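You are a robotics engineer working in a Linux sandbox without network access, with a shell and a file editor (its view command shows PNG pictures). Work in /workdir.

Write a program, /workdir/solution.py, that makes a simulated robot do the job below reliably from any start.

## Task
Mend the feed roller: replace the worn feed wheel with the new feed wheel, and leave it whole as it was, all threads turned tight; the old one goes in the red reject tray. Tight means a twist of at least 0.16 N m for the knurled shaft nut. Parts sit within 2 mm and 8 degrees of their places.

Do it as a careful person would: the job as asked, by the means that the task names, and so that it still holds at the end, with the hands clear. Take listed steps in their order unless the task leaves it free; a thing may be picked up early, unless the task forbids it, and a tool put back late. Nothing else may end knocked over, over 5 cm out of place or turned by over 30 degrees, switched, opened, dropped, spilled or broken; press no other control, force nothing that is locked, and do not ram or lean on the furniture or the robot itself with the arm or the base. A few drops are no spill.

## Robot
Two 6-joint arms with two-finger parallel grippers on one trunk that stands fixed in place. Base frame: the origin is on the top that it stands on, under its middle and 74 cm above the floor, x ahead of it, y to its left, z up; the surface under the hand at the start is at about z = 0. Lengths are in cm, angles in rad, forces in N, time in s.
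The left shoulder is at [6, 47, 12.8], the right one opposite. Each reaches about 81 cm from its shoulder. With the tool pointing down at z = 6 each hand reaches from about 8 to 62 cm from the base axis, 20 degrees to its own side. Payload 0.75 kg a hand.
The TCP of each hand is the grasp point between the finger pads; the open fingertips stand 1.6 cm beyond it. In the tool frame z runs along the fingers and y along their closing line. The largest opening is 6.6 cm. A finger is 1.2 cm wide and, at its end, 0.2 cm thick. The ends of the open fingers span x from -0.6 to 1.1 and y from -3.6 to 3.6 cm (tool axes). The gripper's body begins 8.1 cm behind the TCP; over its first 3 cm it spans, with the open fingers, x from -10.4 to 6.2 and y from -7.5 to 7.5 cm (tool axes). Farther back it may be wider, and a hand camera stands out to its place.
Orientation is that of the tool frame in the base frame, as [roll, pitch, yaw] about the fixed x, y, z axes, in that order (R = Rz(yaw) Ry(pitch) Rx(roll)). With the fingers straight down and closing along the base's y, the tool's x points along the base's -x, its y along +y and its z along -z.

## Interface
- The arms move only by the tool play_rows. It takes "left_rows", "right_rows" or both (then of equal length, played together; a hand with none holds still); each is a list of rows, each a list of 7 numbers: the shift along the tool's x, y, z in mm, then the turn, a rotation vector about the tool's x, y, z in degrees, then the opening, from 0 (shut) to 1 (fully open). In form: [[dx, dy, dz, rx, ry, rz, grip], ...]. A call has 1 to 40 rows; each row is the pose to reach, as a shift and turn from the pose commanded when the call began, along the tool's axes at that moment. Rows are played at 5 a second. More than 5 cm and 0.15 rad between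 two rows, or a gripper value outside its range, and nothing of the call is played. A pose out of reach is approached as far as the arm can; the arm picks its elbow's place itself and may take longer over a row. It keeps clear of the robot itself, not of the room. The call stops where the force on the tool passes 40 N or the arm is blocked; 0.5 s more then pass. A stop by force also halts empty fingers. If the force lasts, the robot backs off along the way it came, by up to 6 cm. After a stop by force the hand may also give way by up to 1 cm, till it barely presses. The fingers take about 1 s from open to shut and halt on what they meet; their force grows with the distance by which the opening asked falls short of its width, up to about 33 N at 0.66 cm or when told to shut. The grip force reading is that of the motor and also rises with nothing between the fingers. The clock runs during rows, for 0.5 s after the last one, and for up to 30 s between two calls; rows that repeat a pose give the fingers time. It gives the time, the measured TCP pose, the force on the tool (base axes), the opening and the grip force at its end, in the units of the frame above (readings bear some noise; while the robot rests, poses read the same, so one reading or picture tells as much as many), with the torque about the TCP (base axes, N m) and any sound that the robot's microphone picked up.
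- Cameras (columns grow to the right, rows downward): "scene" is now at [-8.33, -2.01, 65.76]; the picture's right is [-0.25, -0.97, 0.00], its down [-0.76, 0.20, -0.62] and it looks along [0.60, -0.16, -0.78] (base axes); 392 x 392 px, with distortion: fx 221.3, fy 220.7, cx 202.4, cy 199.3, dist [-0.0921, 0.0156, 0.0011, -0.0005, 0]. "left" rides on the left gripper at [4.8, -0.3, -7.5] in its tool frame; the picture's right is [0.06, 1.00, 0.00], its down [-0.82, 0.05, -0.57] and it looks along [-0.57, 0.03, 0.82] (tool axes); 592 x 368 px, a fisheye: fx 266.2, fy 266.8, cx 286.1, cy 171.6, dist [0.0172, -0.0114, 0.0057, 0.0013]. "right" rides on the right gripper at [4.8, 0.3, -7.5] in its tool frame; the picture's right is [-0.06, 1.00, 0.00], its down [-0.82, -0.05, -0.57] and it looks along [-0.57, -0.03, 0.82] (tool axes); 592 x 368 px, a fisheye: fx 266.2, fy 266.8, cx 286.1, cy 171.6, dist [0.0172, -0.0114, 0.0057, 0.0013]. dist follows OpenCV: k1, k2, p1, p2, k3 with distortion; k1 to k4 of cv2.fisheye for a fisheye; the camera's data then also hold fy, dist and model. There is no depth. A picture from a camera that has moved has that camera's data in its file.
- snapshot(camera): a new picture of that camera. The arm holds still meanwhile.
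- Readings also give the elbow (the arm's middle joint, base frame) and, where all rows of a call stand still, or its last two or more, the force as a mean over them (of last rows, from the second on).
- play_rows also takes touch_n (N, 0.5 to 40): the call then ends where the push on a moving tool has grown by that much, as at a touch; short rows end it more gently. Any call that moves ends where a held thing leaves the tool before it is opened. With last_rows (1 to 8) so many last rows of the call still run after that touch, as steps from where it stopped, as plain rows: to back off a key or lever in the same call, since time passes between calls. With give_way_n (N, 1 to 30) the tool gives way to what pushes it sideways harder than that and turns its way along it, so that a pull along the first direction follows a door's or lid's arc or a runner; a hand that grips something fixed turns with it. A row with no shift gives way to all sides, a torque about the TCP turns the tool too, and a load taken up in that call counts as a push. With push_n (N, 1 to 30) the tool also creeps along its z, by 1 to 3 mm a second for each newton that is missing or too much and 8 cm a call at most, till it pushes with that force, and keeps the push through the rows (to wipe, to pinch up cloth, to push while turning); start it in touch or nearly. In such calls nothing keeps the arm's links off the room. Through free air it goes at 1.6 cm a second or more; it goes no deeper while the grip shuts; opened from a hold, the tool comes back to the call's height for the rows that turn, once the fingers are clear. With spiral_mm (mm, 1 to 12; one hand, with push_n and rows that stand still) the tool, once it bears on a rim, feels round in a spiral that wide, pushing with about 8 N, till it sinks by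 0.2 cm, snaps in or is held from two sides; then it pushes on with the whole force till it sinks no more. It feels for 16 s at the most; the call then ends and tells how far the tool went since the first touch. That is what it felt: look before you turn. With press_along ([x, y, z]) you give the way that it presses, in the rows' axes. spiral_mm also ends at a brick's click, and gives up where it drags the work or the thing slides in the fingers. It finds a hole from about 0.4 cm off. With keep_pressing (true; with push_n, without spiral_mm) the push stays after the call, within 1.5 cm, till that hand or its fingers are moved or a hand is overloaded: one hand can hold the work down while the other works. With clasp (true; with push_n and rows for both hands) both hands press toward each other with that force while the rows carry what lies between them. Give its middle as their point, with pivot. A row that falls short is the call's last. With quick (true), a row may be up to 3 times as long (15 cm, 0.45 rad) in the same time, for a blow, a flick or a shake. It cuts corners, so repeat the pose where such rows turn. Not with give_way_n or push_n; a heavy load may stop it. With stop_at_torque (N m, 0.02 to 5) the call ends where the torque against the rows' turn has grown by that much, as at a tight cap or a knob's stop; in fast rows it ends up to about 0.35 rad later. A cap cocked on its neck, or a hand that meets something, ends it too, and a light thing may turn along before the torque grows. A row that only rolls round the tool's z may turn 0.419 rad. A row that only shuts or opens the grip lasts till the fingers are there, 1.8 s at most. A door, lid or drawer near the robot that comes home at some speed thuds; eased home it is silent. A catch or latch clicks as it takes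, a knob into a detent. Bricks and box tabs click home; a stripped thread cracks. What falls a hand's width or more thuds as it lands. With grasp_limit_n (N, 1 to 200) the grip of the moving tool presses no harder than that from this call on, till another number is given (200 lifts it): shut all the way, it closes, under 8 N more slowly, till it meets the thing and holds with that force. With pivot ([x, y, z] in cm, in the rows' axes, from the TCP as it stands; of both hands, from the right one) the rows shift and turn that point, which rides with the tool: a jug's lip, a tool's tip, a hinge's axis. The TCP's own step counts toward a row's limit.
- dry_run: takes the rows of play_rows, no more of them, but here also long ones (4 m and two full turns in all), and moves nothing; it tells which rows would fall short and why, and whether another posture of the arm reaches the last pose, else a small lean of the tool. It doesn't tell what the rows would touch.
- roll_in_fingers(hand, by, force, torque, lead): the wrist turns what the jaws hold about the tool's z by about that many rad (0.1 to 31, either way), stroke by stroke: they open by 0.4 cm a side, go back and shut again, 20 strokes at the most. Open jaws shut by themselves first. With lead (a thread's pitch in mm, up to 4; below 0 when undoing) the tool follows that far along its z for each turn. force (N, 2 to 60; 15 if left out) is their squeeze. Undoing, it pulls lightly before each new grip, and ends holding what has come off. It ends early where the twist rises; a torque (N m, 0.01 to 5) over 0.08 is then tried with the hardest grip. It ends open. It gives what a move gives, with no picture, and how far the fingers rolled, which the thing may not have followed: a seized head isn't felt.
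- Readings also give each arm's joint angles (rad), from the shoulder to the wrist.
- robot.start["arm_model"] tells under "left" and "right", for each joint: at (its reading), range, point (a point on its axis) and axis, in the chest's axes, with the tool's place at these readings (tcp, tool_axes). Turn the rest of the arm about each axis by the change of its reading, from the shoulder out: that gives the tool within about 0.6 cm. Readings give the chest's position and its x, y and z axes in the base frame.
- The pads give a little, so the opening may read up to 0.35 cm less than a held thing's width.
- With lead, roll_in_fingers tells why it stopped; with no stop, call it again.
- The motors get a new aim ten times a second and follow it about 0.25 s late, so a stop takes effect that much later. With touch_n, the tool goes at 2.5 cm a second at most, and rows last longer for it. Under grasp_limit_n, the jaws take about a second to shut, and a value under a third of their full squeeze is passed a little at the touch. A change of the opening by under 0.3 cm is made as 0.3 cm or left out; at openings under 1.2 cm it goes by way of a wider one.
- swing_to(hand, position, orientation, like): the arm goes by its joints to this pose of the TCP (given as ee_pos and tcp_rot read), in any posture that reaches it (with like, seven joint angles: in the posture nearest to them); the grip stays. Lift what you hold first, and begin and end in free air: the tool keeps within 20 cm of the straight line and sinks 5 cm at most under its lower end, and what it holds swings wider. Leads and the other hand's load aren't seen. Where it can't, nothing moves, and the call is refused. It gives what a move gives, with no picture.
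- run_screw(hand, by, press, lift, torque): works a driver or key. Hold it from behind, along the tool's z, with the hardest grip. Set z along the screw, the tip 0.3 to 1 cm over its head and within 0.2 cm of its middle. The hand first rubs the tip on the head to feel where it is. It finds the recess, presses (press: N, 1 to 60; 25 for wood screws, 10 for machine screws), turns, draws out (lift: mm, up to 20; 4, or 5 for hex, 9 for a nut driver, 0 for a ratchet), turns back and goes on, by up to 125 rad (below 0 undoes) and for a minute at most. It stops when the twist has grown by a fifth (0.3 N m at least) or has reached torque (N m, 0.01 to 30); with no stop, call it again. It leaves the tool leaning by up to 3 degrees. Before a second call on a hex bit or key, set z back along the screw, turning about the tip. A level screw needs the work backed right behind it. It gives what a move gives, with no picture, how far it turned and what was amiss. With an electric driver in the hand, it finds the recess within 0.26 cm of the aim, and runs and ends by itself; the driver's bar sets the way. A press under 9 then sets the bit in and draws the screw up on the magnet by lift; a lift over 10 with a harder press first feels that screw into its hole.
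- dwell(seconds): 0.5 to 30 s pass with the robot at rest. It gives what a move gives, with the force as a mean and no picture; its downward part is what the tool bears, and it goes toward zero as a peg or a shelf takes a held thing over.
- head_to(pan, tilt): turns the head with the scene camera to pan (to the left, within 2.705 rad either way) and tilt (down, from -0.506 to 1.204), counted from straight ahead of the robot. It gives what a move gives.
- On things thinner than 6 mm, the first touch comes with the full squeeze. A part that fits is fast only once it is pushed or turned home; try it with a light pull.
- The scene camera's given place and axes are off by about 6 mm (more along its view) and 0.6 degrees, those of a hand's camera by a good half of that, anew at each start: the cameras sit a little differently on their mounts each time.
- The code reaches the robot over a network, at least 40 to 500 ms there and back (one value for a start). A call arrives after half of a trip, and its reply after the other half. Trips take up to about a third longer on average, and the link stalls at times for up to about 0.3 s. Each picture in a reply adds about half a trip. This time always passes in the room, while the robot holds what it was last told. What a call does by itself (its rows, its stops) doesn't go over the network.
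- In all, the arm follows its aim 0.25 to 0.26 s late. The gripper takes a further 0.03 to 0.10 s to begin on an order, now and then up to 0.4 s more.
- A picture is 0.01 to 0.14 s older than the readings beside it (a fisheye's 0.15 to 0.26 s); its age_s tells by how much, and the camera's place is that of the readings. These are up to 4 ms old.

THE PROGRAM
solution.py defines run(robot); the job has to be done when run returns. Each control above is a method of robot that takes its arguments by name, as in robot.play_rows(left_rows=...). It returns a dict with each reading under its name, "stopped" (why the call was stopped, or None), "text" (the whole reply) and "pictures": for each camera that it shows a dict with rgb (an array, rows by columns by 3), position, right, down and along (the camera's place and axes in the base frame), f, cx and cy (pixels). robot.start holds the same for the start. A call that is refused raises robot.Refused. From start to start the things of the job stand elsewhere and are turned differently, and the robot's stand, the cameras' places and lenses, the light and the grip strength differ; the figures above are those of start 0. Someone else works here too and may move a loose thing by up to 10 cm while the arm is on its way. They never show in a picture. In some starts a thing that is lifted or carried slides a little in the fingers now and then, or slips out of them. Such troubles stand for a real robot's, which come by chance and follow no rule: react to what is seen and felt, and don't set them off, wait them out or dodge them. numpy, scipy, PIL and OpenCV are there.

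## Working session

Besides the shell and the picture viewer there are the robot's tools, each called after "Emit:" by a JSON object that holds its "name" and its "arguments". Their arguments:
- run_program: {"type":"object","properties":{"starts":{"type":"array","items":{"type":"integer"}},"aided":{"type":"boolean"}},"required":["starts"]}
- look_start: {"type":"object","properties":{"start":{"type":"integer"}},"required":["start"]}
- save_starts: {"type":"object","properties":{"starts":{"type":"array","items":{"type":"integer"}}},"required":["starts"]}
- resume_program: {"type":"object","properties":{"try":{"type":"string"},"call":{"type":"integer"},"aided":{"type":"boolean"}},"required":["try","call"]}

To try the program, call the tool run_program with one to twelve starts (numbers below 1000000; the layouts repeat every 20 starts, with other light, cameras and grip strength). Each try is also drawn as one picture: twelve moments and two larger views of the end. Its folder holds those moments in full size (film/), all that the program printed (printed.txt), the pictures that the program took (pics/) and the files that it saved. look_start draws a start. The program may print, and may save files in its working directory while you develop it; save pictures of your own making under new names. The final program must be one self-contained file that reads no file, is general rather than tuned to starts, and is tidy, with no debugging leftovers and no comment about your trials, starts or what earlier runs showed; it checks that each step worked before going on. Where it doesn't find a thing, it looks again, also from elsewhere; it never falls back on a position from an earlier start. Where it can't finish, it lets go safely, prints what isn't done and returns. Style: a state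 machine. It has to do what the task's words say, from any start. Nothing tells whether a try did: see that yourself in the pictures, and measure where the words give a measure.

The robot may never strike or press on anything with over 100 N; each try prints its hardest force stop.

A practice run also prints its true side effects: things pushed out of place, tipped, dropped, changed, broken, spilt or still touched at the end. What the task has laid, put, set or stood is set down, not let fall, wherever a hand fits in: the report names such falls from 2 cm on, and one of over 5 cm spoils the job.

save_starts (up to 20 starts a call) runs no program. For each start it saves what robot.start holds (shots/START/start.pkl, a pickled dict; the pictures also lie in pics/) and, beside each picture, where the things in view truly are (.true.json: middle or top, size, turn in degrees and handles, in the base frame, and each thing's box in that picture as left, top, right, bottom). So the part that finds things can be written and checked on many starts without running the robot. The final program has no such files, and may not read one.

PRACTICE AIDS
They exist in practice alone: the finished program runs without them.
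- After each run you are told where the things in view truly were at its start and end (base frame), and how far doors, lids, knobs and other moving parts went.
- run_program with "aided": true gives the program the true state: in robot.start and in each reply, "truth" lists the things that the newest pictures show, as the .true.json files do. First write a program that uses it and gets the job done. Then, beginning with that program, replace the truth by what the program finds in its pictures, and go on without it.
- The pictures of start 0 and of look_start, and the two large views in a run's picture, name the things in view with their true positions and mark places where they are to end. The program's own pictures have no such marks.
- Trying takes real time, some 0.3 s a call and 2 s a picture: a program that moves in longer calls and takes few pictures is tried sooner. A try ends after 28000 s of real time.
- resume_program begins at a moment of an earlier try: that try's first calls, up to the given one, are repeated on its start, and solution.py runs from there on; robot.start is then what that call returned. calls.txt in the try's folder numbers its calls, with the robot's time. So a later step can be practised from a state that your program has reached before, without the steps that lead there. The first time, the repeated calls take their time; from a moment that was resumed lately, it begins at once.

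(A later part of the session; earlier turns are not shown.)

```bash
cd /workdir; cat src/c_things.py src/d_arm.py
```

```text
# ---------------------------------------------------------------- the things of the job


@dataclass
class Zone:
    """A ring at some height of a thing that shows a paint, or that does not."""
    paint: str
    height: float
    inner: np.ndarray
    outer: np.ndarray
    wanted: bool = True


@dataclass(eq=False)
class Kind:
    """A sort of thing, modelled about its middle."""
    name: str
    solids: list
    zones: list
    width: float = 0.0          # across the place where it is gripped
    tips: float = 0.0           # height of the gripping fingertips above its foot
    key: np.ndarray = None      # the bore, where that has to line up with the shaft
    period: float = 0.0         # the turn after which it fits the shaft again
    repeat: float = 0.0         # the turn after which its outline is the same again

    @property
    def half(self):
        return max(solid.top for solid in self.solids)

    @property
    def radius(self):
        return max(solid.outline.max() for solid in self.solids)

    def edges(self, eye):
        return visible_edges(self.solids, eye)


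def ring(paint, height, inner, outer, wanted=True):
    return Zone(paint, height, disc(inner), disc(outer), wanted)


def toothed(count, root, tip):
    flank = np.clip((1 - abs(wrap(ANGLES, 2 * math.pi / count)) * count / math.pi) / 0.84, 0, 1)
    return root + (tip - root) * flank**2.1


HEXAGON = polygon([0.89] * 6, rad(30))
DOUBLE_D = np.minimum(disc(0.81), polygon([9, 0.6, 9, 0.6]))
HUB = Solid(disc(1.71), -1.2, 1.2, "any", counts=(40, 0))

WHEEL = Kind("feed wheel", [Solid(disc(2.495), -1.12, 1.12, "orange", disc(1.71), 0.12, (64, 0)), HUB],
             [ring("orange", 1.2, 1.85, 2.3), ring("grey", 1.2, 1.15, 1.6), ring("orange", 0, 3.4, 4, False)],
             width=5.0, tips=0.75, key=HEXAGON, period=rad(60))
WORN_WHEEL = Kind("worn feed wheel", [Solid(disc(2.45), -1.13, 1.13, "brown", disc(1.71), counts=(0, 0)), HUB],
                  [ring("brown", 1.2, 1.85, 2.25), ring("grey", 1.2, 1.15, 1.6)], width=4.9, tips=0.9)
SPACER = Kind("spacer", [Solid(disc(1.5), -0.8, 0.8, "dark", disc(1.06), 0.08)],
              [ring("black", 0.8, 1.1, 1.45), ring("black", 0, 2.1, 2.6, False), ring("grey", 0.8, 0.7, 1.0, False)],
              width=3.0, tips=0.45)
BEARING = Kind("bearing", [Solid(disc(1.75), -0.55, 0.55, "any", disc(1.5), counts=(0, 0)),
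                           Solid(disc(1.5), -0.55, 0.55, "dark", disc(1.04), counts=(48, 36)),
                           Solid(disc(1.04), -0.55, 0.55, "any", disc(0.78), counts=(0, 0))],
               [ring("black", 0.55, 1.12, 1.42), ring("black", 0.55, 1.6, 2.2, False),
                ring("wood", 0.55, 0.8, 1.7, False), ring("black", 0.55, 0.75, 0.95, False)],
               width=3.5, tips=0.3)
SPROCKET = Kind("sprocket", [Solid(toothed(14, 2.33, 2.76), -0.8, -0.35, "dark", DOUBLE_D, counts=(150, 0)),
                             Solid(disc(1.5), -0.35, 0.8, "dark", DOUBLE_D, counts=(0, 0))],
                [ring("black", 0, 1.1, 2.1), ring("black", -0.6, 3.1, 3.6, False)],
                width=3.0, tips=0.75, key=DOUBLE_D, period=math.pi, repeat=2 * math.pi / 14)
NUT = Kind("nut", [Solid(disc(1.5), -0.7, 0.7, "any", disc(0.51), 0.075, (48, 16))],
           [ring("gold", 0.7, 0.7, 1.3), ring("gold", 0, 2.1, 2.6, False)], width=3.0, tips=0.4)

TRAY_SIDES = polygon([5.0, 6.5, 5.0, 6.5])
TRAY_FLOOR = 0.4
TRAY = Kind("reject tray", [Solid(TRAY_SIDES, -1.5, 1.5, "red", counts=(80, 0))],
            [Zone("red", 1.5, disc(0), TRAY_SIDES - 0.5), Zone("red", 0, TRAY_SIDES + 1.5, TRAY_SIDES + 3, False)],
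            repeat=math.pi)

# The roller, about the foot of its shaft: the fixed pieces, and the parts with the heights of their middles.
STAND = [Solid(polygon([3.95, 4.45, 3.95, 4.45]), 0, 1.2, "blue", rounding=0.2, counts=(64, 0)),
         Solid(polygon([1.175, 6.665, 1.175, 6.665]), 0, 0.83, "blue", rounding=0.05, counts=(80, 0)),
         Solid(disc(2.3), 1.2, 3.3, "blue", counts=(0, 0)),
         Solid(disc(1.75), 3.3, 4.4, "grey", counts=(0, 0)),
         Solid(disc(0.9), 4.4, 14.7, "grey", counts=(0, 0)),
         Solid(disc(0.72), 14.7, 17.45, "grey", counts=(0, 0)),
         Solid(disc(0.4), 17.45, 18.4, "grey", counts=(0, 0))]
STACK = [(WHEEL, 5.6), (SPACER, 7.6), (WHEEL, 9.6), (SPACER, 11.6), (WHEEL, 13.6), (BEARING, 15.4),
         (SPROCKET, 16.8), (NUT, 18.3)]
ROLLER_ZONES = [ring("blue", 1.2, 2.8, 3.8), ring("wood", 9.6, 0, 1.8, False), ring("black", 16.4, 0, 2.4)]
SHAFT_TOP = 18.4
SHOULDER = 17.45        # where the thread ends and the shaft begins to fit the bores
HEX_TOP = 14.75
PITCH = 0.15


def only(paints, solids):
    """The edges of these solids that bound one of these paints."""
    def edges(eye):
        points, normals, found = visible_edges(solids, eye)
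        keep = np.isin(found, paints)
        return points[keep], normals[keep], found[keep]
    return edges


def fit_part(picture, kind, guess, spread, reaches=(8, 5, 3, 2, 2)):
    """Fits a part near a guessed pose (in the camera's frame), and reads how its bore is turned."""
    turns = np.linspace(-0.5, 0.5, 5)[1:] * kind.repeat if kind.repeat else [0.0]
    spread = (*spread, 0.2 if kind.repeat else 0.01)
    fit = max((fit_edges(picture, kind.edges, guess @ upright(0, 0, 0, turn), spread, reaches) for turn in turns),
              key=lambda f: f.count)
    if kind.key is not None and fit.count:
        turns = np.arange(0, kind.period - 1e-6, kind.repeat or rad(1))
        rim, tangents = trace(kind.key, 60)
        strength = []
        for turn in turns:
            frame = fit.pose @ upright(0, 0, kind.half, turn)
            pixels = picture.project(apply(frame, rim))
            along = unit(picture.project(apply(frame, rim + 0.01 * tangents)) - pixels)
            found = picture.edge_strength("any", pixels, along[:, ::-1] * (1, -1), np.zeros(1))
            strength.append(np.tanh(found).mean())
        if kind.repeat:
            turn = turns[np.argmax(strength)]
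        else:
            peak = np.maximum(np.array(strength) - np.percentile(strength, 70), 0) ** 2
            turn = np.angle((peak * np.exp(2j * math.pi * turns / kind.period)).sum()) * kind.period / (2 * math.pi)
        picture.keys = np.array(strength)
        fit.pose = fit.pose @ upright(0, 0, 0, wrap(turn, kind.period))
    return fit


# ---------------------------------------------------------------- the bench

CELL = 0.25
CORNER = np.array([0.0, -70.0])
GRID = CORNER + CELL * np.stack(np.meshgrid(np.arange(300), np.arange(380), indexing="ij"), -1)


def bench_pixels(picture, height, every=1):
    """Where the picture shows the bench's cells, taken at a height."""
    cells = GRID[::every, ::every]
    return picture.project(apply(inv(picture.camera), np.dstack([cells, np.full(cells.shape[:2], height)])))


def spot(picture, zones, height, yaws=(0.0,), least=0.2, most=4):
    """The likeliest places of a thing whose middle is at this height, as (score, pose), best first."""
    scores = np.ones((len(yaws), *GRID.shape[:2]), np.float32)
    for zone in zones:
        pixels = bench_pixels(picture, height + zone.height)
        seen = np.float32(picture.shows(pixels))
        shown = sample(picture.maps[zone.paint], pixels)
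        shown = (shown if zone.wanted else 1 - shown) * seen
        span = CELL * np.arange(-int(zone.outer.max() / CELL), int(zone.outer.max() / CELL) + 1)
        radius, direction = np.hypot(span[:, None], span), np.arctan2(span, span[:, None])
        for score, yaw in zip(scores, yaws):
            index = np.rint(wrap(direction - yaw) * 360 / math.pi).astype(int)
            kernel = np.float32((radius >= zone.inner[index]) & (radius <= zone.outer[index]))
            kernel /= kernel.sum()
            covered = cv2.filter2D(seen, -1, kernel, borderType=cv2.BORDER_CONSTANT)
            matched = cv2.filter2D(shown, -1, kernel, borderType=cv2.BORDER_CONSTANT)
            score *= matched / np.maximum(covered, 0.6 if zone.wanted else 0.3)
    best, places = scores.max(0), []
    while len(places) < most and best.max() > least:
        cell = np.unravel_index(best.argmax(), best.shape)
        places.append((best[cell], upright(*GRID[cell], height, yaws[scores[:, cell[0], cell[1]].argmax()])))
        best[norm(GRID - GRID[cell], axis=-1) < 3] = 0
    return places


class Bench:
    """How high things may stand on the bench: a place is known free where wood was seen behind it."""
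    LEVELS = (24, 20, 16, 13, 10, 8, 6, 4.5, 3, 1.5, 0)
    UNSEEN = 28.0
    MARGINS = (0.0, 0.5, 1.0, 1.5, 2.0)

    def __init__(self):
        self.cells = GRID[::2, ::2]
        self.heights = np.full(self.cells.shape[:2], self.UNSEEN, np.float32)

    def carve(self, picture):
        bare = cv2.erode(cv2.medianBlur(picture.maps["wood"], 5), np.ones((3, 3)))
        for level in self.LEVELS:
            if level < picture.camera[2, 3] - 6:
                pixels = bench_pixels(picture, level, 2)
                free = picture.shows(pixels) & (sample(bare, pixels) > 0.6)
                self.heights[free] = np.minimum(self.heights[free], level)

    def within(self, place, radii):
        offset = self.cells - place[:2, 3]
        direction = wrap(np.arctan2(offset[..., 1], offset[..., 0]) - yaw_of(place))
        return norm(offset, axis=-1) <= radii[np.rint(direction * 360 / math.pi).astype(int)]

    def showing(self, place, solids, margin=1.0):
        """A copy on which a known thing's own solids take the place of what was seen about it."""
        other = copy.deepcopy(self)
        other.heights[self.within(place, np.max([solid.outline for solid in solids], 0) + margin)] = 0
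        for solid in solids:
            covered = self.within(place, solid.outline)
            other.heights[covered] = np.maximum(other.heights[covered], place[2, 3] + solid.top)
        return other

    def without(self, place, radii):
        other = copy.deepcopy(self)
        other.heights[self.within(place, radii)] = 0
        return other

    def gauge(self):
        """A function that tells how far points stay clear, up to the widest margin; below 0 where they don't."""
        grown = np.array([cv2.dilate(self.heights, cv2.getStructuringElement(cv2.MORPH_ELLIPSE, (2 * k + 1,) * 2))
                          for k in range(len(self.MARGINS))])
        grown = np.where(grown > 0, grown + np.minimum(self.MARGINS, 1.0)[:, None, None], -1)

        def room(points):
            row, column = np.clip(np.rint((points[:, :2] - CORNER) / (2 * CELL)).astype(int),
                                  0, np.array(self.heights.shape) - 1).T
            touching = (points[:, 2] < grown[:, row, column]).sum(1)
            return 0.5 * (touching == 0).sum() - 0.5 - 0.02 * touching[0] - 0.002 * touching[1:].sum()
        return room


# ---------------------------------------------------------------- the arm and its hand

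DOWN = np.diag([-1.0, 1.0, -1.0, 1.0])
TIP = 1.6               # the fingertips' end along the tool's z
FULL_OPENING = 6.6
MOUNT = pose((4.785, 0.31, -7.42), (-0.4695, -0.4975, 1.5755))

# A finger's straight edges as its camera sees them, from the pad's plane: two ends and the outer side.
FINGER_EDGES = np.array([[(-0.13, 0, TIP), (-1.5, 0.38, -2), (0, -1, 0)],
                         [(-0.13, 0, TIP), (0.82, 0, TIP), (0, -1, 0)],
                         [(0.82, 0.27, TIP), (1.35, 1.36, -1), (1, 0, 1)]])


def hand_pose(point, yaw, lean=0.0):
    """The tool's pose with the TCP at a point, the camera behind it and the fingers leaning ahead."""
    return upright(*point, yaw) @ pose(turn=(0, -lean, 0)) @ DOWN


def finger_edges(width):
    points, tangents, sides = [], [], []
    for mirror in np.array([(1, 1, 1), (1, -1, 1)]):
        for (first, last, side), shares in zip(FINGER_EDGES, ((0.08, 1, 12), (0.2, 0.8, 5), (0.08, 1, 10))):
            for share in np.linspace(*shares):
                points.append((first + share * (last - first) + (0, width / 2, 0)) * mirror)
                tangents.append((last - first) * mirror)
                sides.append(side * mirror)
    points = np.array(points)

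    def edges(eye):
        normals = unit(np.cross(tangents, points - eye))
        return points, normals * np.sign((normals * sides).sum(1))[:, None], np.full(len(points), "dark")
    return edges


def hide_fingers(picture, mount, width):
    inner, outer = FINGER_EDGES[0], FINGER_EDGES[2]
    line = np.vstack([inner[0] + np.linspace(2.4, 0, 12)[:, None] * (inner[1] - inner[0]),
                      outer[0] + np.linspace(0, 1.6, 8)[:, None] * (outer[1] - outer[0]),
                      [(2.6, 3.5, -3.6), (2.6, 6.5, -3.6), (-3, 9, -7)]]) + (0, width / 2, 0)
    mask = np.zeros(picture.hidden.shape, np.uint8)
    for mirror in (1, -1):
        cv2.fillPoly(mask, [np.int32(picture.project(apply(inv(mount), line * (1, mirror, 1))))], 1)
    picture.hidden = np.float32(cv2.dilate(mask, np.ones((7, 7))))


def hand_points(width):
    """Points over the undersides of the fingers, the camera and the gripper's body, in the tool's frame."""
    def sheet(x0, x1, y0, y1, z):
        x, y = np.meshgrid(np.linspace(x0, x1, int(x1 - x0) + 2), np.linspace(y0, y1, int(y1 - y0) + 2))
        points = np.stack([x.ravel(), y.ravel(), np.full(x.size, z)], 1)
        return np.vstack([points, points * (1, -1, 1)])
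    half = width / 2
    return np.vstack([sheet(-0.6, 1.1, half, half + 0.5, TIP), sheet(-1, 1.3, half, half + 1.2, 0.2),
                      sheet(-1.8, 2, half, half + 2.5, -1.5), sheet(-2.8, 2.8, half, half + 4.2, -3.8),
                      sheet(3.5, 7, 0, 2.5, -6), sheet(-10.4, 6.2, 0, 7.5, -8.1), sheet(-4, 6.2, 0, 4, -15)])


class Kinematics:
    """The right arm's six moving joints."""
    MOVING = [0, 1, 3, 4, 5, 6]

    def __init__(self, start):
        model = start["arm_model"]["right"]
        chest = pose(start["chest position"], Rotation.from_matrix(np.transpose(start["chest axes"])).as_rotvec())
        self.home = np.array(model["at"])[self.MOVING]
        self.limits = np.array(model["range"])[self.MOVING]
        self.points = apply(chest, model["point"])[self.MOVING]
        self.axes = unit(np.array(model["axis"]) @ chest[:3, :3].T)[self.MOVING]
        self.tool = chest @ pose(model["tcp"], Rotation.from_matrix(np.transpose(model["tool_axes"])).as_rotvec())
        self.shoulder = self.points[1]
        self.span = norm(self.points[2] - self.points[1]) + norm(self.points[4] - self.points[2])
        self.wrist = apply(inv(self.tool), self.points[4])

    def chain(self, joints):
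        """The tool's pose, and each joint's place and axis."""
        frame, points, axes = np.eye(4), [], []
        for point, axis, angle in zip(self.points, self.axes, joints - self.home):
            points.append(apply(frame, point))
            axes.append(frame[:3, :3] @ axis)
            turn = pose(turn=axis * angle)
            turn[:3, 3] = point - turn[:3, :3] @ point
            frame = frame @ turn
        return frame @ self.tool, np.array(points), np.array(axes)

    def forward(self, joints):
        return self.chain(joints)[0]

    def inverse(self, target, joints):
        joints = np.array(joints, float)
        for _ in range(25):
            tool, points, axes = self.chain(joints)
            error = np.r_[target[:3, 3] - tool[:3, 3], Rotation.from_matrix(target[:3, :3] @ tool[:3, :3].T).as_rotvec()]
            change = np.linalg.solve(np.vstack([np.cross(axes, tool[:3, 3] - points).T, axes.T]), error)
            joints += change * min(1.0, 0.4 / max(abs(change).max(), 1e-9))
            if abs(change).max() < 1e-5:
                break
        return joints

    def bearing(self, point):
        """The direction from the shoulder to a point."""
        return math.atan2(point[1] - self.shoulder[1], point[0] - self.shoulder[0])

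    def heading(self, tool):
        """The tool's yaw, counted within the half turns either side of the arm that the wrist allows."""
        ahead = self.bearing(apply(tool, self.wrist))
        return ahead + wrap(yaw_of(tool @ DOWN) - ahead)

    def reach(self, tool):
        """The joint angles for a pose, or None where it is not well within reach."""
        if norm(apply(tool, self.wrist) - self.shoulder) > self.span - 0.9:
            return None
        ahead = self.bearing(apply(tool, self.wrist))
        joints = self.inverse(tool, [ahead, 0, 1.3, 0, 1.8, ahead - self.heading(tool)])
        within = (joints > self.limits[:, 0] + 0.07) & (joints < self.limits[:, 1] - 0.07)
        return joints if within.all() else None


class Arm:
    """Moves the right hand to true poses: it makes up for the joints' zero errors, sag and friction."""

    def __init__(self, robot):
        self.robot = robot
        self.kinematics = Kinematics(robot.start)
        self.zeros = np.zeros(6)
        self.mount = MOUNT
        self.bench_colour = None
        self.read(robot.start)
        self.opening = min(1.0, self.width / FULL_OPENING)
        self.rebase()

    def read(self, reply):
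        self.reply = reply
        self.width = reply["right_width"]
        measured = pose(reply["right_ee_pos"], Rotation.from_euler("xyz", reply["right_tcp_rot"]).as_rotvec())
        self.joints = self.kinematics.inverse(measured, np.array(reply["right_joint angles"])[Kinematics.MOVING])

    def lead(self, joints, ways):
        """How far a command has to lead the joints to move them these ways (-1 to 1; 0 holds them)."""
        lever = norm((self.kinematics.chain(joints)[1][4] - self.kinematics.shoulder)[:2])
        sag = np.array([0, 4 - 0.57 * lever, -7, 0, 0, 0])
        friction = np.array([3.2, 7.6 + 0.28 * lever, 6.4, 3, 3.4, 3.3])
        return 1e-3 * (sag + ways * friction)

    def rebase(self):
        """After a stop the robot commands a pose of its own choice, near the measured one."""
        self.goal, self.ways, self.anchored = self.joints, np.zeros(6), False
        self.command = self.joints + 0.6 * self.lead(self.joints, self.ways)

    def anchor(self):
        """Makes the commanded pose known again, by a swing to where the hand is. It needs free air."""
        if self.anchored:
            return
        command, like = self.goal + self.lead(self.goal, self.ways), np.zeros(7)
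        tool, like[Kinematics.MOVING] = self.kinematics.forward(command), command
        try:
            self.anchored = self.call("swing_to", hand="right", position=tool[:3, 3].tolist(), like=like.tolist(),
                                      orientation=Rotation.from_matrix(tool[:3, :3]).as_euler("xyz").tolist())
        except self.robot.Refused:
            return
        self.command = command if self.anchored else self.command

    def call(self, name, **arguments):
        """Returns whether the call ran to its end."""
        self.read(getattr(self.robot, name)(**arguments))
        if self.reply["stopped"]:
            self.rebase()
        return not self.reply["stopped"]

    def tool_at(self, joints):
        return self.kinematics.forward(joints + self.zeros)

    def joints_for(self, tool, near):
        return self.kinematics.inverse(tool, near + self.zeros) - self.zeros

    @property
    def tool(self):
        return self.tool_at(self.joints)

    @property
    def force(self):
        return np.array(self.reply["right_wrist_force"])

    def play(self, commands, opening=None, **options):
        """Plays rows of joint angles."""
        self.opening = self.opening if opening is None else opening
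        for first in range(0, len(commands), 40):
            origin, batch = self.kinematics.forward(self.command), commands[first:first + 40]
            steps = [step_between(origin, self.kinematics.forward(joints)) for joints in batch]
            rows = [np.r_[10 * step[:3], np.degrees(step[3:]), self.opening].tolist() for step in steps]
            self.command = batch[-1].copy()
            if not self.call("play_rows", right_rows=rows, **options):
                return False
        return True

    def between(self, first, last, stride, turn=0.11):
        """Poses along the straight way between two, turning the way round that the wrist can."""
        yaws = [self.kinematics.heading(end) for end in (first, last)]
        leans = [Rotation.from_matrix((upright(0, 0, 0, -yaw) @ end @ DOWN)[:3, :3]).as_rotvec()
                 for yaw, end in zip(yaws, (first, last))]
        ends = np.array([np.r_[end[:3, 3], yaw, lean] for end, yaw, lean in zip((first, last), yaws, leans)])
        change = ends[1] - ends[0]
        count = math.ceil(max(norm(change[:3]) / stride, norm(change[3:]) / turn, 1))
        return [upright(*at[:4]) @ pose(turn=at[4:]) @ DOWN for at in np.linspace(*ends, count + 1)[1:]]

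    def move(self, *poses, stride=2.5, turn=0.11, opening=None, **options):
        """Goes through poses, `stride` a row. Each joint's command leads it by what its friction takes."""
        commands, reached = [self.command], self.joints
        for target in poses:
            for tool in self.between(self.tool_at(self.goal), target, stride, turn):
                self.goal = self.joints_for(tool, self.goal)
                self.ways, reached = np.clip(self.ways + (self.goal - reached) / 0.0012, -1, 1), self.goal
                command = self.goal + self.lead(self.goal, self.ways)
                step = step_between(self.kinematics.forward(commands[-1]), self.kinematics.forward(command))
                pieces = math.ceil(max(norm(step[:3]) / 4.5, norm(step[3:]) / 0.135, 1))
                commands += list(np.linspace(commands[-1], command, pieces + 1)[1:])
        return self.play(commands[1:], opening, **options)

    def settle(self, tolerance=0.1, tries=5):
        """Brings the free hand onto its goal: it nudges the joints that are astray and holds the others."""
        for _ in range(tries):
            error = step_between(self.tool, self.tool_at(self.goal))
            if norm(error[:2]) < tolerance and abs(error[2]) < 1.5 * tolerance and norm(error[3:]) < 0.012:
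                return
            short = self.goal - self.joints
            astray = abs(short) > tolerance * np.array([0.012, 0.025, 0.025, 0.025, 0.025, 0.05])
            self.ways = np.sign(short) * astray
            aim = np.where(astray, self.goal, self.joints)
            if not self.play([aim + self.lead(aim, share * self.ways) for share in (0.7, 1.0)]):
                return

    def grip(self, opening):
        self.opening = opening
        return self.call("play_rows", right_rows=[[0, 0, 0, 0, 0, 0, opening]] * 2)

    def roll(self, angle, rate=0.35, **options):
        """Turns the last joint alone, clockwise as seen from above for a positive angle."""
        count = math.ceil(abs(angle) / rate)
        turn = np.array([0, 0, 0, 0, 0, angle])
        self.goal = self.goal + turn
        return self.play([self.command + turn * (i + 1) / count for i in range(count)], **options)

    def rest(self):
        for _ in range(6):
            before = self.joints
            self.call("dwell", seconds=0.5)
            if abs(self.joints - before).max() < 0.003:
                return

    def picture_from(self, shot):
        picture = Picture(shot, self.bench_colour)
        axes = Rotation.from_matrix(np.transpose([shot["right"], shot["down"], shot["along"]]))
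        picture.joints = self.kinematics.inverse(pose(shot["position"], axes.as_rotvec()) @ inv(MOUNT), self.joints)
        picture.width = self.width
        self.bench_colour = picture.bench
        return self.placed(picture)

    def placed(self, picture):
        """Gives a picture the poses of tool and camera, as they are known by now."""
        picture.tool = self.tool_at(picture.joints)
        picture.camera = picture.tool @ self.mount
        hide_fingers(picture, self.mount, picture.width)
        return picture

    def look(self):
        self.rest()
        return self.picture_from(self.robot.snapshot(camera="right")["pictures"]["right"])


class Calibration:
    """Finds the joints' zero errors, the camera's mount and the roller's place from sightings of
    the roller and of the fingers."""
    SPREAD = np.array([0.01, 0.015, 0.015, 0.04, 0.04, 0.04, 0.3, 0.3, 0.4, 0.006, 0.006, 0.006, 3, 3, 0.3])

    def __init__(self, arm):
        self.arm = arm
        self.values = np.zeros(15)
        self.origin = np.eye(4)
        self.sightings = []

    def roller_at(self, values):
        return self.origin @ upright(values[12], values[13], 0, values[14])

    @property
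    def roller(self):
        return self.roller_at(self.values)

    def add(self, fit, joints=None):
        """Takes in a fit of the roller seen at these joint angles, or without them one of the fingers."""
        floor = (0.03, 0.03, 0.03, 0.0012, 0.0012, 0.001) if joints is not None else (0.06,) * 3 + (0.004,) * 3
        covariance = inv(fit.information + 1e-3 * np.eye(6)) + np.diag(np.square(floor))
        self.sightings.append((joints, fit.pose, np.linalg.cholesky(inv(covariance)).T))
        self.values = least_squares(self.misfit, self.values, x_scale=self.SPREAD).x
        self.arm.zeros, self.arm.mount = self.values[:6], moved(MOUNT, self.values[6:12])

    def misfit(self, values):
        to_camera, errors = inv(moved(MOUNT, values[6:12])), [values / self.SPREAD]
        for joints, seen, weight in self.sightings:
            thing = np.eye(4)
            if joints is not None:
                thing = inv(self.arm.kinematics.forward(joints + values[:6])) @ self.roller_at(values)
            error = weight @ step_between(seen, to_camera @ thing)
            errors.append(error / (1 + error @ error / 20) ** 0.25)
        return np.concatenate(errors)
```

```bash
cd /workdir; cat src/f_job.py
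```

```text
# ---------------------------------------------------------------- the job

CRUISE = 23.5           # the TCP's height at which a held part passes over the shaft


class Where(Enum):
    SHAFT = auto()
    HAND = auto()
    BENCH = auto()
    TRAY = auto()
    LOST = auto()


class State(Enum):
    FIND_ROLLER = auto()
    CALIBRATE = auto()
    SURVEY = auto()
    CHOOSE = auto()
    SEARCH = auto()
    UNSCREW = auto()
    TAKE_OFF = auto()
    PARK = auto()
    DISCARD = auto()
    FETCH = auto()
    PUT_ON = auto()
    SCREW_ON = auto()
    INSPECT = auto()
    WITHDRAW = auto()
    DONE = auto()


class Stuck(Exception):
    """The job cannot go on."""


class Slipped(Exception):
    """The held part has left the fingers."""


@dataclass(eq=False)
class Part:
    kind: Kind
    seat: float             # the height of its middle on the shaft
    where: Where
    place: np.ndarray = None


class Job:
    def __init__(self, robot):
        self.arm = Arm(robot)
        self.calibration = Calibration(self.arm)
        self.bench = Bench()
        self.stack = [Part(kind, seat, Where.SHAFT) for kind, seat in STACK]
        self.worn = None
        self.tray = None
        self.part = None        # the part being dealt with
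        self.hold = None        # its pose in the tool's frame while it is held
        self.pictures = [self.arm.picture_from(robot.start["pictures"]["right"])]
        self.state = State.FIND_ROLLER

    def run(self):
        while self.state is not State.DONE:
            self.state = self.step()

    def step(self):
        try:
            return getattr(self, self.state.name.lower())()
        except Slipped:
            self.part.place, self.part.where, self.hold = self.arm.tool @ self.hold, Where.LOST, None
            self.arm.grip(1.0)
            return State.SEARCH

    # ------------------------------------------------------------ what is known

    @property
    def roller(self):
        return self.calibration.roller

    @property
    def parts(self):
        return self.stack + [self.worn] * (self.worn is not None)

    def roller_solids(self):
        return STAND + [solid.raised(part.seat) for part in self.parts if part.where is Where.SHAFT
                        for solid in part.kind.solids]

    def on_shaft(self, height, yaw=0.0):
        return self.roller @ upright(0, 0, height, yaw)

    def look(self):
        picture = self.arm.look()
        self.check_held()
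        self.bench.carve(picture)
        return picture

    def surroundings(self):
        """The bench with the known things on it."""
        bench = self.bench.showing(self.roller, self.roller_solids())
        if self.tray is not None:
            bench = bench.showing(self.tray, TRAY.solids)
        for part in self.parts:
            if part.where is Where.BENCH and part.place is not None:
                bench = bench.showing(part.place, part.kind.solids)
        return bench

    # ------------------------------------------------------------ seeing

    def sight_roller(self, picture, reaches):
        """Fits the roller in a picture and takes the fit into the calibration."""
        guess, spread = inv(picture.camera) @ self.roller, np.array([1, 1, 1, 0.03, 0.03, 0.04]) * reaches[0] / 16
        fit = fit_edges(picture, only(("blue", "orange"), self.roller_solids()), guess, spread, reaches)
        fit = fit_edges(picture, only(("blue", "orange", "any"), self.roller_solids()), guess, spread, (2, 2), fit.pose)
        dev('sight', picture, fit, guess)
        if fit.support > 0.4 and fit.count > 30:
            self.calibration.add(fit, picture.joints)
            self.arm.placed(picture)
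            return True
        return False

    def sight_fingers(self, picture):
        bare = copy.copy(picture)
        bare.hidden = 0 * picture.hidden
        fit = fit_edges(bare, finger_edges(picture.width), inv(self.arm.mount), (0.35, 0.35, 0.45, 0.006, 0.006, 0.006),
                        (24, 20, 14, 8, 5, 3, 2))
        if fit.support > 0.75:
            self.calibration.add(fit)
            self.arm.placed(picture)

    def fit_lying(self, picture, kind, guess):
        """The pose of a thing that lies flat near a guessed one, or None."""
        distance = norm(guess[:3, 3] - picture.camera[:3, 3])
        fit = fit_part(picture, kind, inv(picture.camera) @ guess, (0.6, 0.6, 0.004 * distance + 0.05, 0.008, 0.008),
                       (10, 7, 4, 3, 2, 2))
        dev('lying', picture, fit, kind)
        if fit.support < 0.55 or fit.count < 25:
            return None
        found = picture.camera @ fit.pose
        return upright(*found[:3, 3], yaw_of(found))

    def find_lying(self, picture, kind, level=0.0):
        """The poses of all things of a kind that a picture shows lying flat."""
        yaws = np.arange(0, math.pi, rad(15)) if kind is TRAY else (0.0,)
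        found = [self.fit_lying(picture, kind, guess) for _, guess in spot(picture, kind.zones, level + kind.half, yaws)]
        return [place for place in found if place is not None]

    def measure_hold(self, picture):
        """Finds the part's pose in the fingers anew."""
        kind = self.part.kind
        fit = fit_part(picture, kind, inv(self.arm.mount) @ self.hold, (0.3, 0.3, 0.3, 0.03, 0.03))
        dev('hold', picture, fit, kind)
        if fit.support > 0.5:
            self.hold = self.arm.mount @ fit.pose
        return fit.support > 0.5

    # ------------------------------------------------------------ moving

    def move(self, *poses, **options):
        done = self.arm.move(*poses, **options)
        self.check_held()
        return done

    def check_held(self):
        if self.hold is not None and self.arm.width < self.part.kind.width - 0.6:
            raise Slipped

    def overhead(self, tool, height=CRUISE):
        """The pose at a height over another, drawn toward the shoulder as far as reach demands."""
        raised = shifted(tool, max(0.0, height - tool[2, 3]) * UP)
        inward = unit((self.arm.kinematics.shoulder - tool[:3, 3]) * (1, 1, 0))
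        for _ in range(25):
            if self.arm.kinematics.reach(raised) is not None:
                break
            raised = shifted(raised, inward)
        return raised

    def travel(self, target, opening=None, **options):
        """Goes up, across and down to a pose."""
        rise = self.overhead(self.arm.tool_at(self.arm.goal))
        if not self.arm.anchored and self.move(rise):
            self.arm.anchor()
        if not self.move(rise, self.overhead(target), target, opening=opening, **options):
            raise Stuck("the arm was stopped on its way: " + str(self.arm.reply["stopped"]))

    def room(self, gauge, tool, width):
        """How far hand and forearm stay clear at a pose and on their way down to it."""
        if self.arm.kinematics.reach(tool) is None:
            return -math.inf
        top, hand, points = self.overhead(tool), hand_points(width), []
        for share in (0.0, 0.33, 0.66, 1.0) if norm(top[:2, 3] - tool[:2, 3]) > 0.1 else (0.0,):
            points.append(apply(shifted(tool, share * (top - tool)[:3, 3]), hand))
        elbow, wrist = self.arm.kinematics.chain(self.arm.kinematics.reach(tool))[1][[2, 4]]
        side = unit(np.cross(elbow - wrist, UP))
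        points.append([wrist + share * (elbow - wrist) + across * side - 3.2 * UP
                       for share in np.linspace(0, 0.6, 16) for across in np.linspace(-3, 3, 7)])
        return gauge(np.vstack(points))

    def grasp_at(self, kind, place, yaw, lean=0.0):
        tips = place[:3, 3] + (kind.tips - kind.half + 0.6 * math.sin(lean)) * UP
        return hand_pose(tips, yaw, lean) @ pose((0, 0, -TIP))

    def opening_for(self, kind):
        return min(1.0, (kind.width + 1.6) / FULL_OPENING)

    def plan_grasp(self, kind, place, bench):
        """The yaw and lean with which the hand has the most room about a part."""
        gauge, ahead = bench.gauge(), self.arm.kinematics.bearing(place[:3, 3])
        width, best = self.opening_for(kind) * FULL_OPENING, (-math.inf, 0.0, 0.0)
        for lean in np.radians([0, 10, 20, 30]):
            for turn in np.radians(np.arange(-150, 151, 15)):
                cost = 0.25 * abs(turn) + 3 * lean
                if 2 - cost > best[0] and (lean == 0 or abs(turn) < 1.1):
                    room = self.room(gauge, self.grasp_at(kind, place, ahead + turn, lean), width)
                    best = max(best, (room - cost, ahead + turn, lean))
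        dev('plan', kind.name, best)
        if best[0] < -1.5:
            raise Stuck(f"the hand has no room to take the {kind.name}")
        return best[1:]

    def close_on(self, place):
        """Shuts the fingers, and tells whether they hold the part."""
        kind = self.part.kind
        self.arm.grip(0.0)
        if abs(self.arm.width - kind.width + 0.12) > 0.3:
            return False
        self.hold = inv(self.arm.tool) @ place
        self.part.where = Where.HAND
        return True

    def release(self, where, opening=None):
        self.part.place = self.arm.tool @ self.hold
        self.part.where, self.hold = where, None
        self.arm.grip(opening or self.opening_for(self.part.kind))

    def carrying(self, place):
        """The tool's pose that brings the held part to a place."""
        return place @ inv(self.hold)

    def held_at(self, point, heading):
        """The upright pose of the held part at a point, when the hand has this yaw."""
        place = upright(*point)
        return upright(*point, heading - yaw_of(self.carrying(place) @ DOWN))

    # ------------------------------------------------------------ states

    def overview_poses(self, rounds):
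        shoulder = self.arm.kinematics.shoulder
        views = [(30, 35, -75, 0), (30, 55, 75, 0), (22, 45, 0, 0), (41, 45, 0, 5),
                 (38, 20, 0, 0), (38, 68, 0, 0), (42, 35, -60, 0), (42, 55, 60, 0)]
        return [hand_pose((shoulder[0] + radius * math.cos(rad(bearing)), shoulder[1] + radius * math.sin(rad(bearing)), 32),
                          rad(bearing + turn), rad(lean)) for radius, bearing, turn, lean in views[4 * rounds:4 * rounds + 4]]

    def find_roller(self):
        """Looks over the bench, and finds the roller in the picture that shows it best."""
        self.sight_fingers(self.pictures[0])
        edges = only(("blue", "orange"), self.roller_solids())
        for rounds in range(2):
            for view in self.overview_poses(rounds):
                self.travel(view, opening=1.0)
                self.pictures.append(self.arm.look())
                self.sight_fingers(self.pictures[-1])
            fits = [(fit_edges(picture, edges, inv(picture.camera) @ place @ upright(0, 0, 0, yaw),
                               (1.5, 1.5, 1.5, 0.05, 0.05, 0.2), (14, 10, 6, 4, 2, 2)), picture)
                    for picture in self.pictures for _, place in spot(picture, ROLLER_ZONES, 0, least=0.1, most=2)
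                    for yaw in np.radians(np.arange(-90, 90, 30))]
            fits = [(fit, picture) for fit, picture in fits if fit.support > 0.4 and fit.count > 35]
            if fits:
                fit, picture = max(fits, key=lambda entry: entry[0].count * entry[0].support)
                found = picture.camera @ fit.pose
                self.calibration.origin = upright(*found[:2, 3], 0, wrap(yaw_of(found), math.pi))
                fit.pose = fit.pose @ upright(0, 0, 0, yaw_of(self.calibration.origin) - yaw_of(found))
                self.calibration.add(fit, picture.joints)
                return State.CALIBRATE
        raise Stuck("the feed roller was not found")

    def calibrate(self):
        """Sights the roller from several sides, and sees which of its wheels is the worn one."""
        ahead, seen = self.arm.kinematics.bearing(self.roller[:3, 3]), []
        for back, height, turn in [(7, 26, 55), (8, 19, 0), (3, 27, 0), (7, 24, -85), (9, 18, -45), (7, 26, -45), (2, 24, -35)]:
            yaw = ahead + rad(turn)
            point = self.roller[:3, 3] + (-back * math.cos(yaw), -back * math.sin(yaw), height)
            self.travel(hand_pose(point, yaw))
            picture = self.arm.look()
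            self.pictures.append(picture)
            if self.sight_roller(picture, (24, 16, 10, 6, 3, 2) if len(seen) < 3 else (10, 6, 3, 2)):
                seen.append(picture)
        if len(seen) < 5:
            raise Stuck("the feed roller could not be measured")
        wheels = [part for part in self.stack if part.kind is WHEEL]
        orange = [np.mean([self.tread_shown(picture, part.seat, "orange") for picture in seen]) for part in wheels]
        dev('orange', orange)
        place = wheels[int(np.argmin(orange))]
        if min(orange) > 0.5 * np.median(orange):
            raise Stuck("no wheel on the roller looks worn")
        self.worn = Part(WORN_WHEEL, place.seat, Where.SHAFT)
        place.where = Where.BENCH
        return State.SURVEY

    def tread_shown(self, picture, seat, paint):
        """How much of a paint the near side of a wheel's seat shows."""
        eye = self.arm.placed(picture).camera[:3, 3] - self.roller[:3, 3]
        around = math.atan2(eye[1], eye[0]) + np.linspace(-0.6, 0.6, 9)
        points = self.roller[:3, 3] + np.stack([2.45 * np.cos(around), 2.45 * np.sin(around), np.full(9, seat - 0.2)], 1)
        return sample(picture.maps[paint], picture.project(apply(inv(picture.camera), points))[None]).mean()

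    def survey(self):
        """Maps the bench, and finds the new wheel and the tray."""
        spare = next(part for part in self.stack if part.where is Where.BENCH)
        for picture in self.pictures:
            self.bench.carve(self.arm.placed(picture))
            if spare.place is None:
                spare.place = next(iter(self.find_lying(picture, WHEEL)), None)
            if self.tray is None:
                self.tray = next(iter(self.find_lying(picture, TRAY)), None)
        self.pictures = []
        dev('survey', spare.place, self.tray)
        if spare.place is None or self.tray is None:
            raise Stuck("the new wheel or the tray was not found")
        return State.CHOOSE

    def choose(self):
        """Picks the next part to deal with."""
        if self.worn.where is Where.BENCH:
            self.part = self.worn
            return State.FETCH
        if self.worn.where is Where.SHAFT:
            self.part = max((part for part in self.parts if part.where is Where.SHAFT), key=lambda part: part.seat)
            return State.UNSCREW if self.part.kind is NUT else State.TAKE_OFF
        self.part = next((part for part in self.stack if part.where is not Where.SHAFT), None)
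        return State.INSPECT if self.part is None else State.FETCH

    def search(self):
        part = self.part
        point = np.r_[part.place[:2, 3], 14]
        self.travel(hand_pose(point, self.arm.kinematics.bearing(point)))
        found = self.find_lying(self.look(), part.kind)
        if not found:
            raise Stuck("lost")
        part.place, part.where = min(found, key=lambda place: norm(place[:2, 3] - point[:2])), Where.BENCH
        return State.CHOOSE

    def nut_grasp(self, height, turn):
        """The pose that has the nut on the wrist's axis, with the wrist turned from its middle."""
        point = self.roller[:3, 3] + (height - NUT.half + NUT.tips + TIP) * UP
        return hand_pose(point, self.arm.kinematics.bearing(point) + turn)

    def follows_pull(self):
        """Pulls lightly at the held nut, and tells whether it comes along."""
        arm, before = self.arm, self.arm.tool
        for lift, least in ((0.6, 0.1), (0.5, 0.4)):
            self.move(shifted(arm.tool_at(arm.goal), lift * UP), stride=0.2)
            dev('pull', (arm.tool - before)[:3, 3])
            if arm.tool[2, 3] - before[2, 3] < least:
                self.move(before, stride=0.4)
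                return False
        return True

    def unscrew(self):
        """Undoes the nut stroke by stroke, till it follows a light pull."""
        arm, height, stroke = self.arm, self.part.seat, 5.0
        self.travel(shifted(self.nut_grasp(height, -stroke / 2), 2.5 * UP), opening=self.opening_for(NUT))
        for strokes in range(1, 13):
            self.move(self.nut_grasp(height, -stroke / 2), stride=0.6)
            arm.settle(0.1)
            if not self.close_on(self.on_shaft(height)):
                raise Stuck("the nut could not be gripped")
            arm.roll(-stroke, rate=0.3)
            dev('stroke', strokes)
            height = min(height + PITCH * stroke / (2 * math.pi), SHAFT_TOP + NUT.half)
            if height > SHAFT_TOP + NUT.half - 0.05 and self.follows_pull():
                self.move(shifted(arm.tool_at(arm.goal), 1.5 * UP), stride=0.5)
                return State.PARK
            self.release(Where.SHAFT)
            arm.roll(stroke, rate=0.4)
        raise Stuck("the nut did not come off")

    def take_off(self):
        """Lifts the topmost part off the shaft."""
        part, kind = self.part, self.part.kind
        place = self.on_shaft(part.seat)
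        grasp = self.grasp_at(kind, place, self.arm.kinematics.bearing(place[:3, 3]) - rad(40))
        self.travel(shifted(grasp, (SHAFT_TOP + TIP + 1.5 - grasp[2, 3]) * UP), opening=self.opening_for(kind))
        self.move(grasp, stride=0.8)
        self.arm.settle(0.08)
        if not self.close_on(place):
            raise Stuck(f"the {kind.name} could not be gripped")
        picture = self.look()
        self.measure_hold(picture)
        if not self.move(shifted(grasp, (SHAFT_TOP + 1 + kind.half - part.seat) * UP), stride=0.5):
            raise Stuck(f"the {kind.name} did not come off")
        return State.DISCARD if part is self.worn else State.PARK

    def plan_parking(self):
        """A free place near the roller where the hand can set the part down and take it up again."""
        kind, bench = self.part.kind, self.surroundings()
        gauge, shoulder = bench.gauge(), self.arm.kinematics.shoulder
        clear = ndimage.distance_transform_edt(bench.heights < 1) * 2 * CELL
        reach = norm(bench.cells - shoulder[:2], axis=-1)
        cost = norm(bench.cells - self.roller[:2, 3], axis=-1) + 4 * np.maximum(0, 6.5 - clear)
        cost[(clear < 4) | (reach < 22) | (reach > 50)] = math.inf
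        cost[1::3], cost[2::3], cost[:, 1::3], cost[:, 2::3] = (math.inf,) * 4
        for index in np.argsort(cost, axis=None)[:min(200, np.isfinite(cost).sum())]:
            point = (*bench.cells.reshape(-1, 2)[index], kind.half)
            for turn in np.radians([0, -30, 30, -60, 60]):
                place = self.held_at(point, self.arm.kinematics.bearing(point) + turn)
                if self.room(gauge, self.carrying(place), self.opening_for(kind) * FULL_OPENING) >= 1.9:
                    return place
        raise Stuck(f"there is no free place for the {kind.name}")

    def set_down(self, tool):
        """Lowers the held part till it stands."""
        self.move(shifted(tool, 1.2 * UP), stride=1.2)
        self.move(shifted(tool, -0.2 * UP), stride=0.3, touch_n=20.0)
        dev('set', (self.arm.tool - tool)[:3, 3])

    def park(self):
        """Sets the held part down on a free place of the bench."""
        part = self.part
        place = self.plan_parking()
        self.travel(shifted(self.carrying(place), 7 * UP))
        self.measure_hold(self.look())
        place = self.held_at(place[:3, 3], yaw_of(self.arm.tool @ DOWN))
        self.set_down(self.carrying(place))
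        self.release(Where.BENCH)
        self.move(shifted(self.arm.tool_at(self.arm.goal), 6 * UP), stride=1.5)
        found = self.fit_lying(self.look(), part.kind, upright(*part.place[:2, 3], part.kind.half, yaw_of(part.place)))
        part.place = part.place if found is None else found
        return State.CHOOSE

    def plan_discard(self):
        """The tool's pose that stands the worn wheel on the tray's floor, as level as reach allows."""
        bench = self.surroundings().without(self.tray, TRAY_SIDES - 0.5)
        gauge, best = bench.gauge(), (-math.inf, None)
        for lean in np.radians([0, 8, 16, 22, 28, 34, 40]):
            for along in (0, -1.5, 1.5):
                point = apply(self.tray, (0, along, 0))
                for turn in np.radians([0, -20, 20, -40, 40, -60, 60, -90, 90]):
                    cost = 2.5 * lean + 0.2 * abs(turn) + 0.1 * abs(along)
                    if 2 - cost <= best[0]:
                        continue
                    tool = hand_pose(point, self.arm.kinematics.bearing(point) + turn, lean)
                    wheel = tool @ self.hold
                    lowest = WORN_WHEEL.radius * math.sin(tilt_of(wheel)) + WORN_WHEEL.half * math.cos(tilt_of(wheel))
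                    tool = shifted(tool, np.r_[point[:2], TRAY_FLOOR + lowest] - wheel[:3, 3])
                    room = self.room(gauge, tool, WORN_WHEEL.width + 0.8)
                    if room - cost > best[0]:
                        best = (room - cost, tool)
        dev('plan', 'tray', best)
        if best[0] < -2.5:
            raise Stuck("the hand cannot get into the tray")
        return best[1]

    def discard(self):
        """Sets the worn wheel down in the tray."""
        tool = self.plan_discard()
        self.travel(self.overhead(tool, tool[2, 3] + 9))
        picture = self.look()
        found = self.fit_lying(picture, TRAY, self.tray)
        self.move(shifted(tool, 4 * UP))
        self.set_down(tool)
        self.release(Where.TRAY, (WORN_WHEEL.width + 0.8) / FULL_OPENING)
        self.move(shifted(tool, 4 * UP), self.overhead(tool, tool[2, 3] + 9), stride=1.5)
        dev('tray', self.find_lying(self.look(), WORN_WHEEL, TRAY_FLOOR))
        return State.CHOOSE

    def fetch(self):
        """Takes the next part up from the bench."""
        part, kind = self.part, self.part.kind
        yaw, lean = self.plan_grasp(kind, part.place, self.surroundings().without(part.place, disc(kind.radius + 1)))
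        grasp = self.grasp_at(kind, part.place, yaw, lean)
        self.travel(self.overhead(grasp, grasp[2, 3] + 6), opening=self.opening_for(kind))
        found = self.fit_lying(self.look(), kind, part.place)
        if found is None:
            raise Stuck(f"the {kind.name} is gone")
        part.place = found
        grasp = self.grasp_at(kind, part.place, yaw, lean)
        self.move(shifted(grasp, 3 * UP), grasp, stride=0.8)
        self.arm.settle(0.08)
        if not self.close_on(part.place):
            raise Stuck(f"the {kind.name} could not be gripped")
        self.move(shifted(grasp, 3 * UP), stride=1.0)
        self.measure_hold(self.look())
        return State.SCREW_ON if kind is NUT else State.DISCARD if part is self.worn else State.PUT_ON

    def lined_up(self, height):
        """The held part's pose on the shaft's axis, turned so that it fits and the hand looks at the shaft well."""
        point, period = self.on_shaft(height)[:3, 3], self.part.kind.period
        place = self.held_at(point, self.arm.kinematics.bearing(point) - rad(25))
        return place @ upright(0, 0, 0, wrap(yaw_of(self.roller) - yaw_of(place), period) if period else 0)

    def foot(self):
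        """The height of the held part's underside."""
        return (self.arm.tool @ self.hold)[2, 3] - self.part.kind.half

    def pass_step(self, place, level):
        """Lowers the held part past a step of the shaft; where it bears on it, it feels round for the way in."""
        def at(x=0.0, y=0.0, yaw=0.0):
            return self.carrying(shifted(place, (x, y, level - 0.55 + self.part.kind.half)) @ upright(0, 0, 0, yaw))
        self.move(at(), stride=0.3)
        dev('step', level)
        for radius, twist in ((0.35, rad(5)), (0.5, rad(9))):
            for rows in np.arange(1, 37).reshape(3, 12):
                if self.foot() < level - 0.27:
                    return True
                widths = radius * np.sqrt(rows / 36)
                self.move(*map(at, widths * np.cos(0.9 * rows), widths * np.sin(0.9 * rows),
                               twist * np.sin(rows * math.pi / 2)))
                dev('  felt')
        return self.foot() < level - 0.27

    def put_on(self):
        """Lowers the held part down the shaft onto its seat."""
        part, kind, arm = self.part, self.part.kind, self.arm
        self.travel(self.carrying(self.lined_up(SHAFT_TOP + 1.5 + kind.half)))
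        picture = self.look()
        self.measure_hold(picture)
        self.sight_roller(picture, (4, 3, 2))
        place = self.lined_up(0)
        self.move(self.carrying(shifted(place, (SHAFT_TOP + 0.6 + kind.half) * UP)), stride=0.4)
        for level in (SHOULDER, HEX_TOP):
            if level > part.seat and not self.pass_step(place, level):
                self.look()
                raise Stuck(f"the {kind.name} does not go on")
        self.move(self.carrying(shifted(place, (part.seat - 0.25) * UP)), stride=0.35)
        dev('seat')
        self.measure_hold(self.look())
        self.release(Where.SHAFT)
        self.move(self.overhead(arm.tool_at(arm.goal)), stride=1.2)
        return State.CHOOSE

    def screw_on(self):
        arm, stroke = self.arm, 5.0
        point = self.on_shaft(0)[:3, 3]
        heading = arm.kinematics.bearing(point) + stroke / 2
        self.travel(self.carrying(self.held_at(point + (SHAFT_TOP + 1.5 + NUT.half) * UP, heading)))
        self.measure_hold(self.look())
        place = self.held_at(point + (SHAFT_TOP + NUT.half) * UP, heading)
        self.move(self.carrying(shifted(place, 0.4 * UP)), stride=0.3)
        arm.settle(0.07)
        dev('over')
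        self.move(self.carrying(shifted(place, -0.3 * UP)), stride=0.2)
        dev('press')
        for turn in (1, 2, 3, 4, 5):
            self.move(*[self.carrying(shifted(place, -0.3 * UP) @ upright(0, 0, 0, -turn + k / 8)) for k in range(7, -1, -1)], turn=0.13)
            dev('turned', turn)
        if self.follows_pull():
            raise Stuck("not caught")
        height = SHAFT_TOP + NUT.half - PITCH * stroke / (2 * math.pi)
        for strokes in range(9):
            self.release(Where.SHAFT)
            arm.roll(-stroke, rate=0.4)
            self.move(self.nut_grasp(height, stroke / 2), stride=0.6)
            arm.settle(0.1)
            if not self.close_on(self.on_shaft(height)):
                raise Stuck("the nut could not be gripped")
            done = arm.roll(stroke, rate=0.2, stop_at_torque=0.12)
            dev('stroke', strokes, arm.reply['stopped'])
            height -= PITCH * stroke / (2 * math.pi)
            if not done:
                break
        for k in range(6):
            arm.roll(0.06, rate=0.03)
            dev('tighten', arm.joints[5])
            if abs(arm.reply["right_moment"][2]) > 0.3:
                break
        self.release(Where.SHAFT)
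        self.move(self.overhead(arm.tool_at(arm.goal)), stride=1.2)
        return State.DONE


def run(robot):
    Job(robot).run()
```

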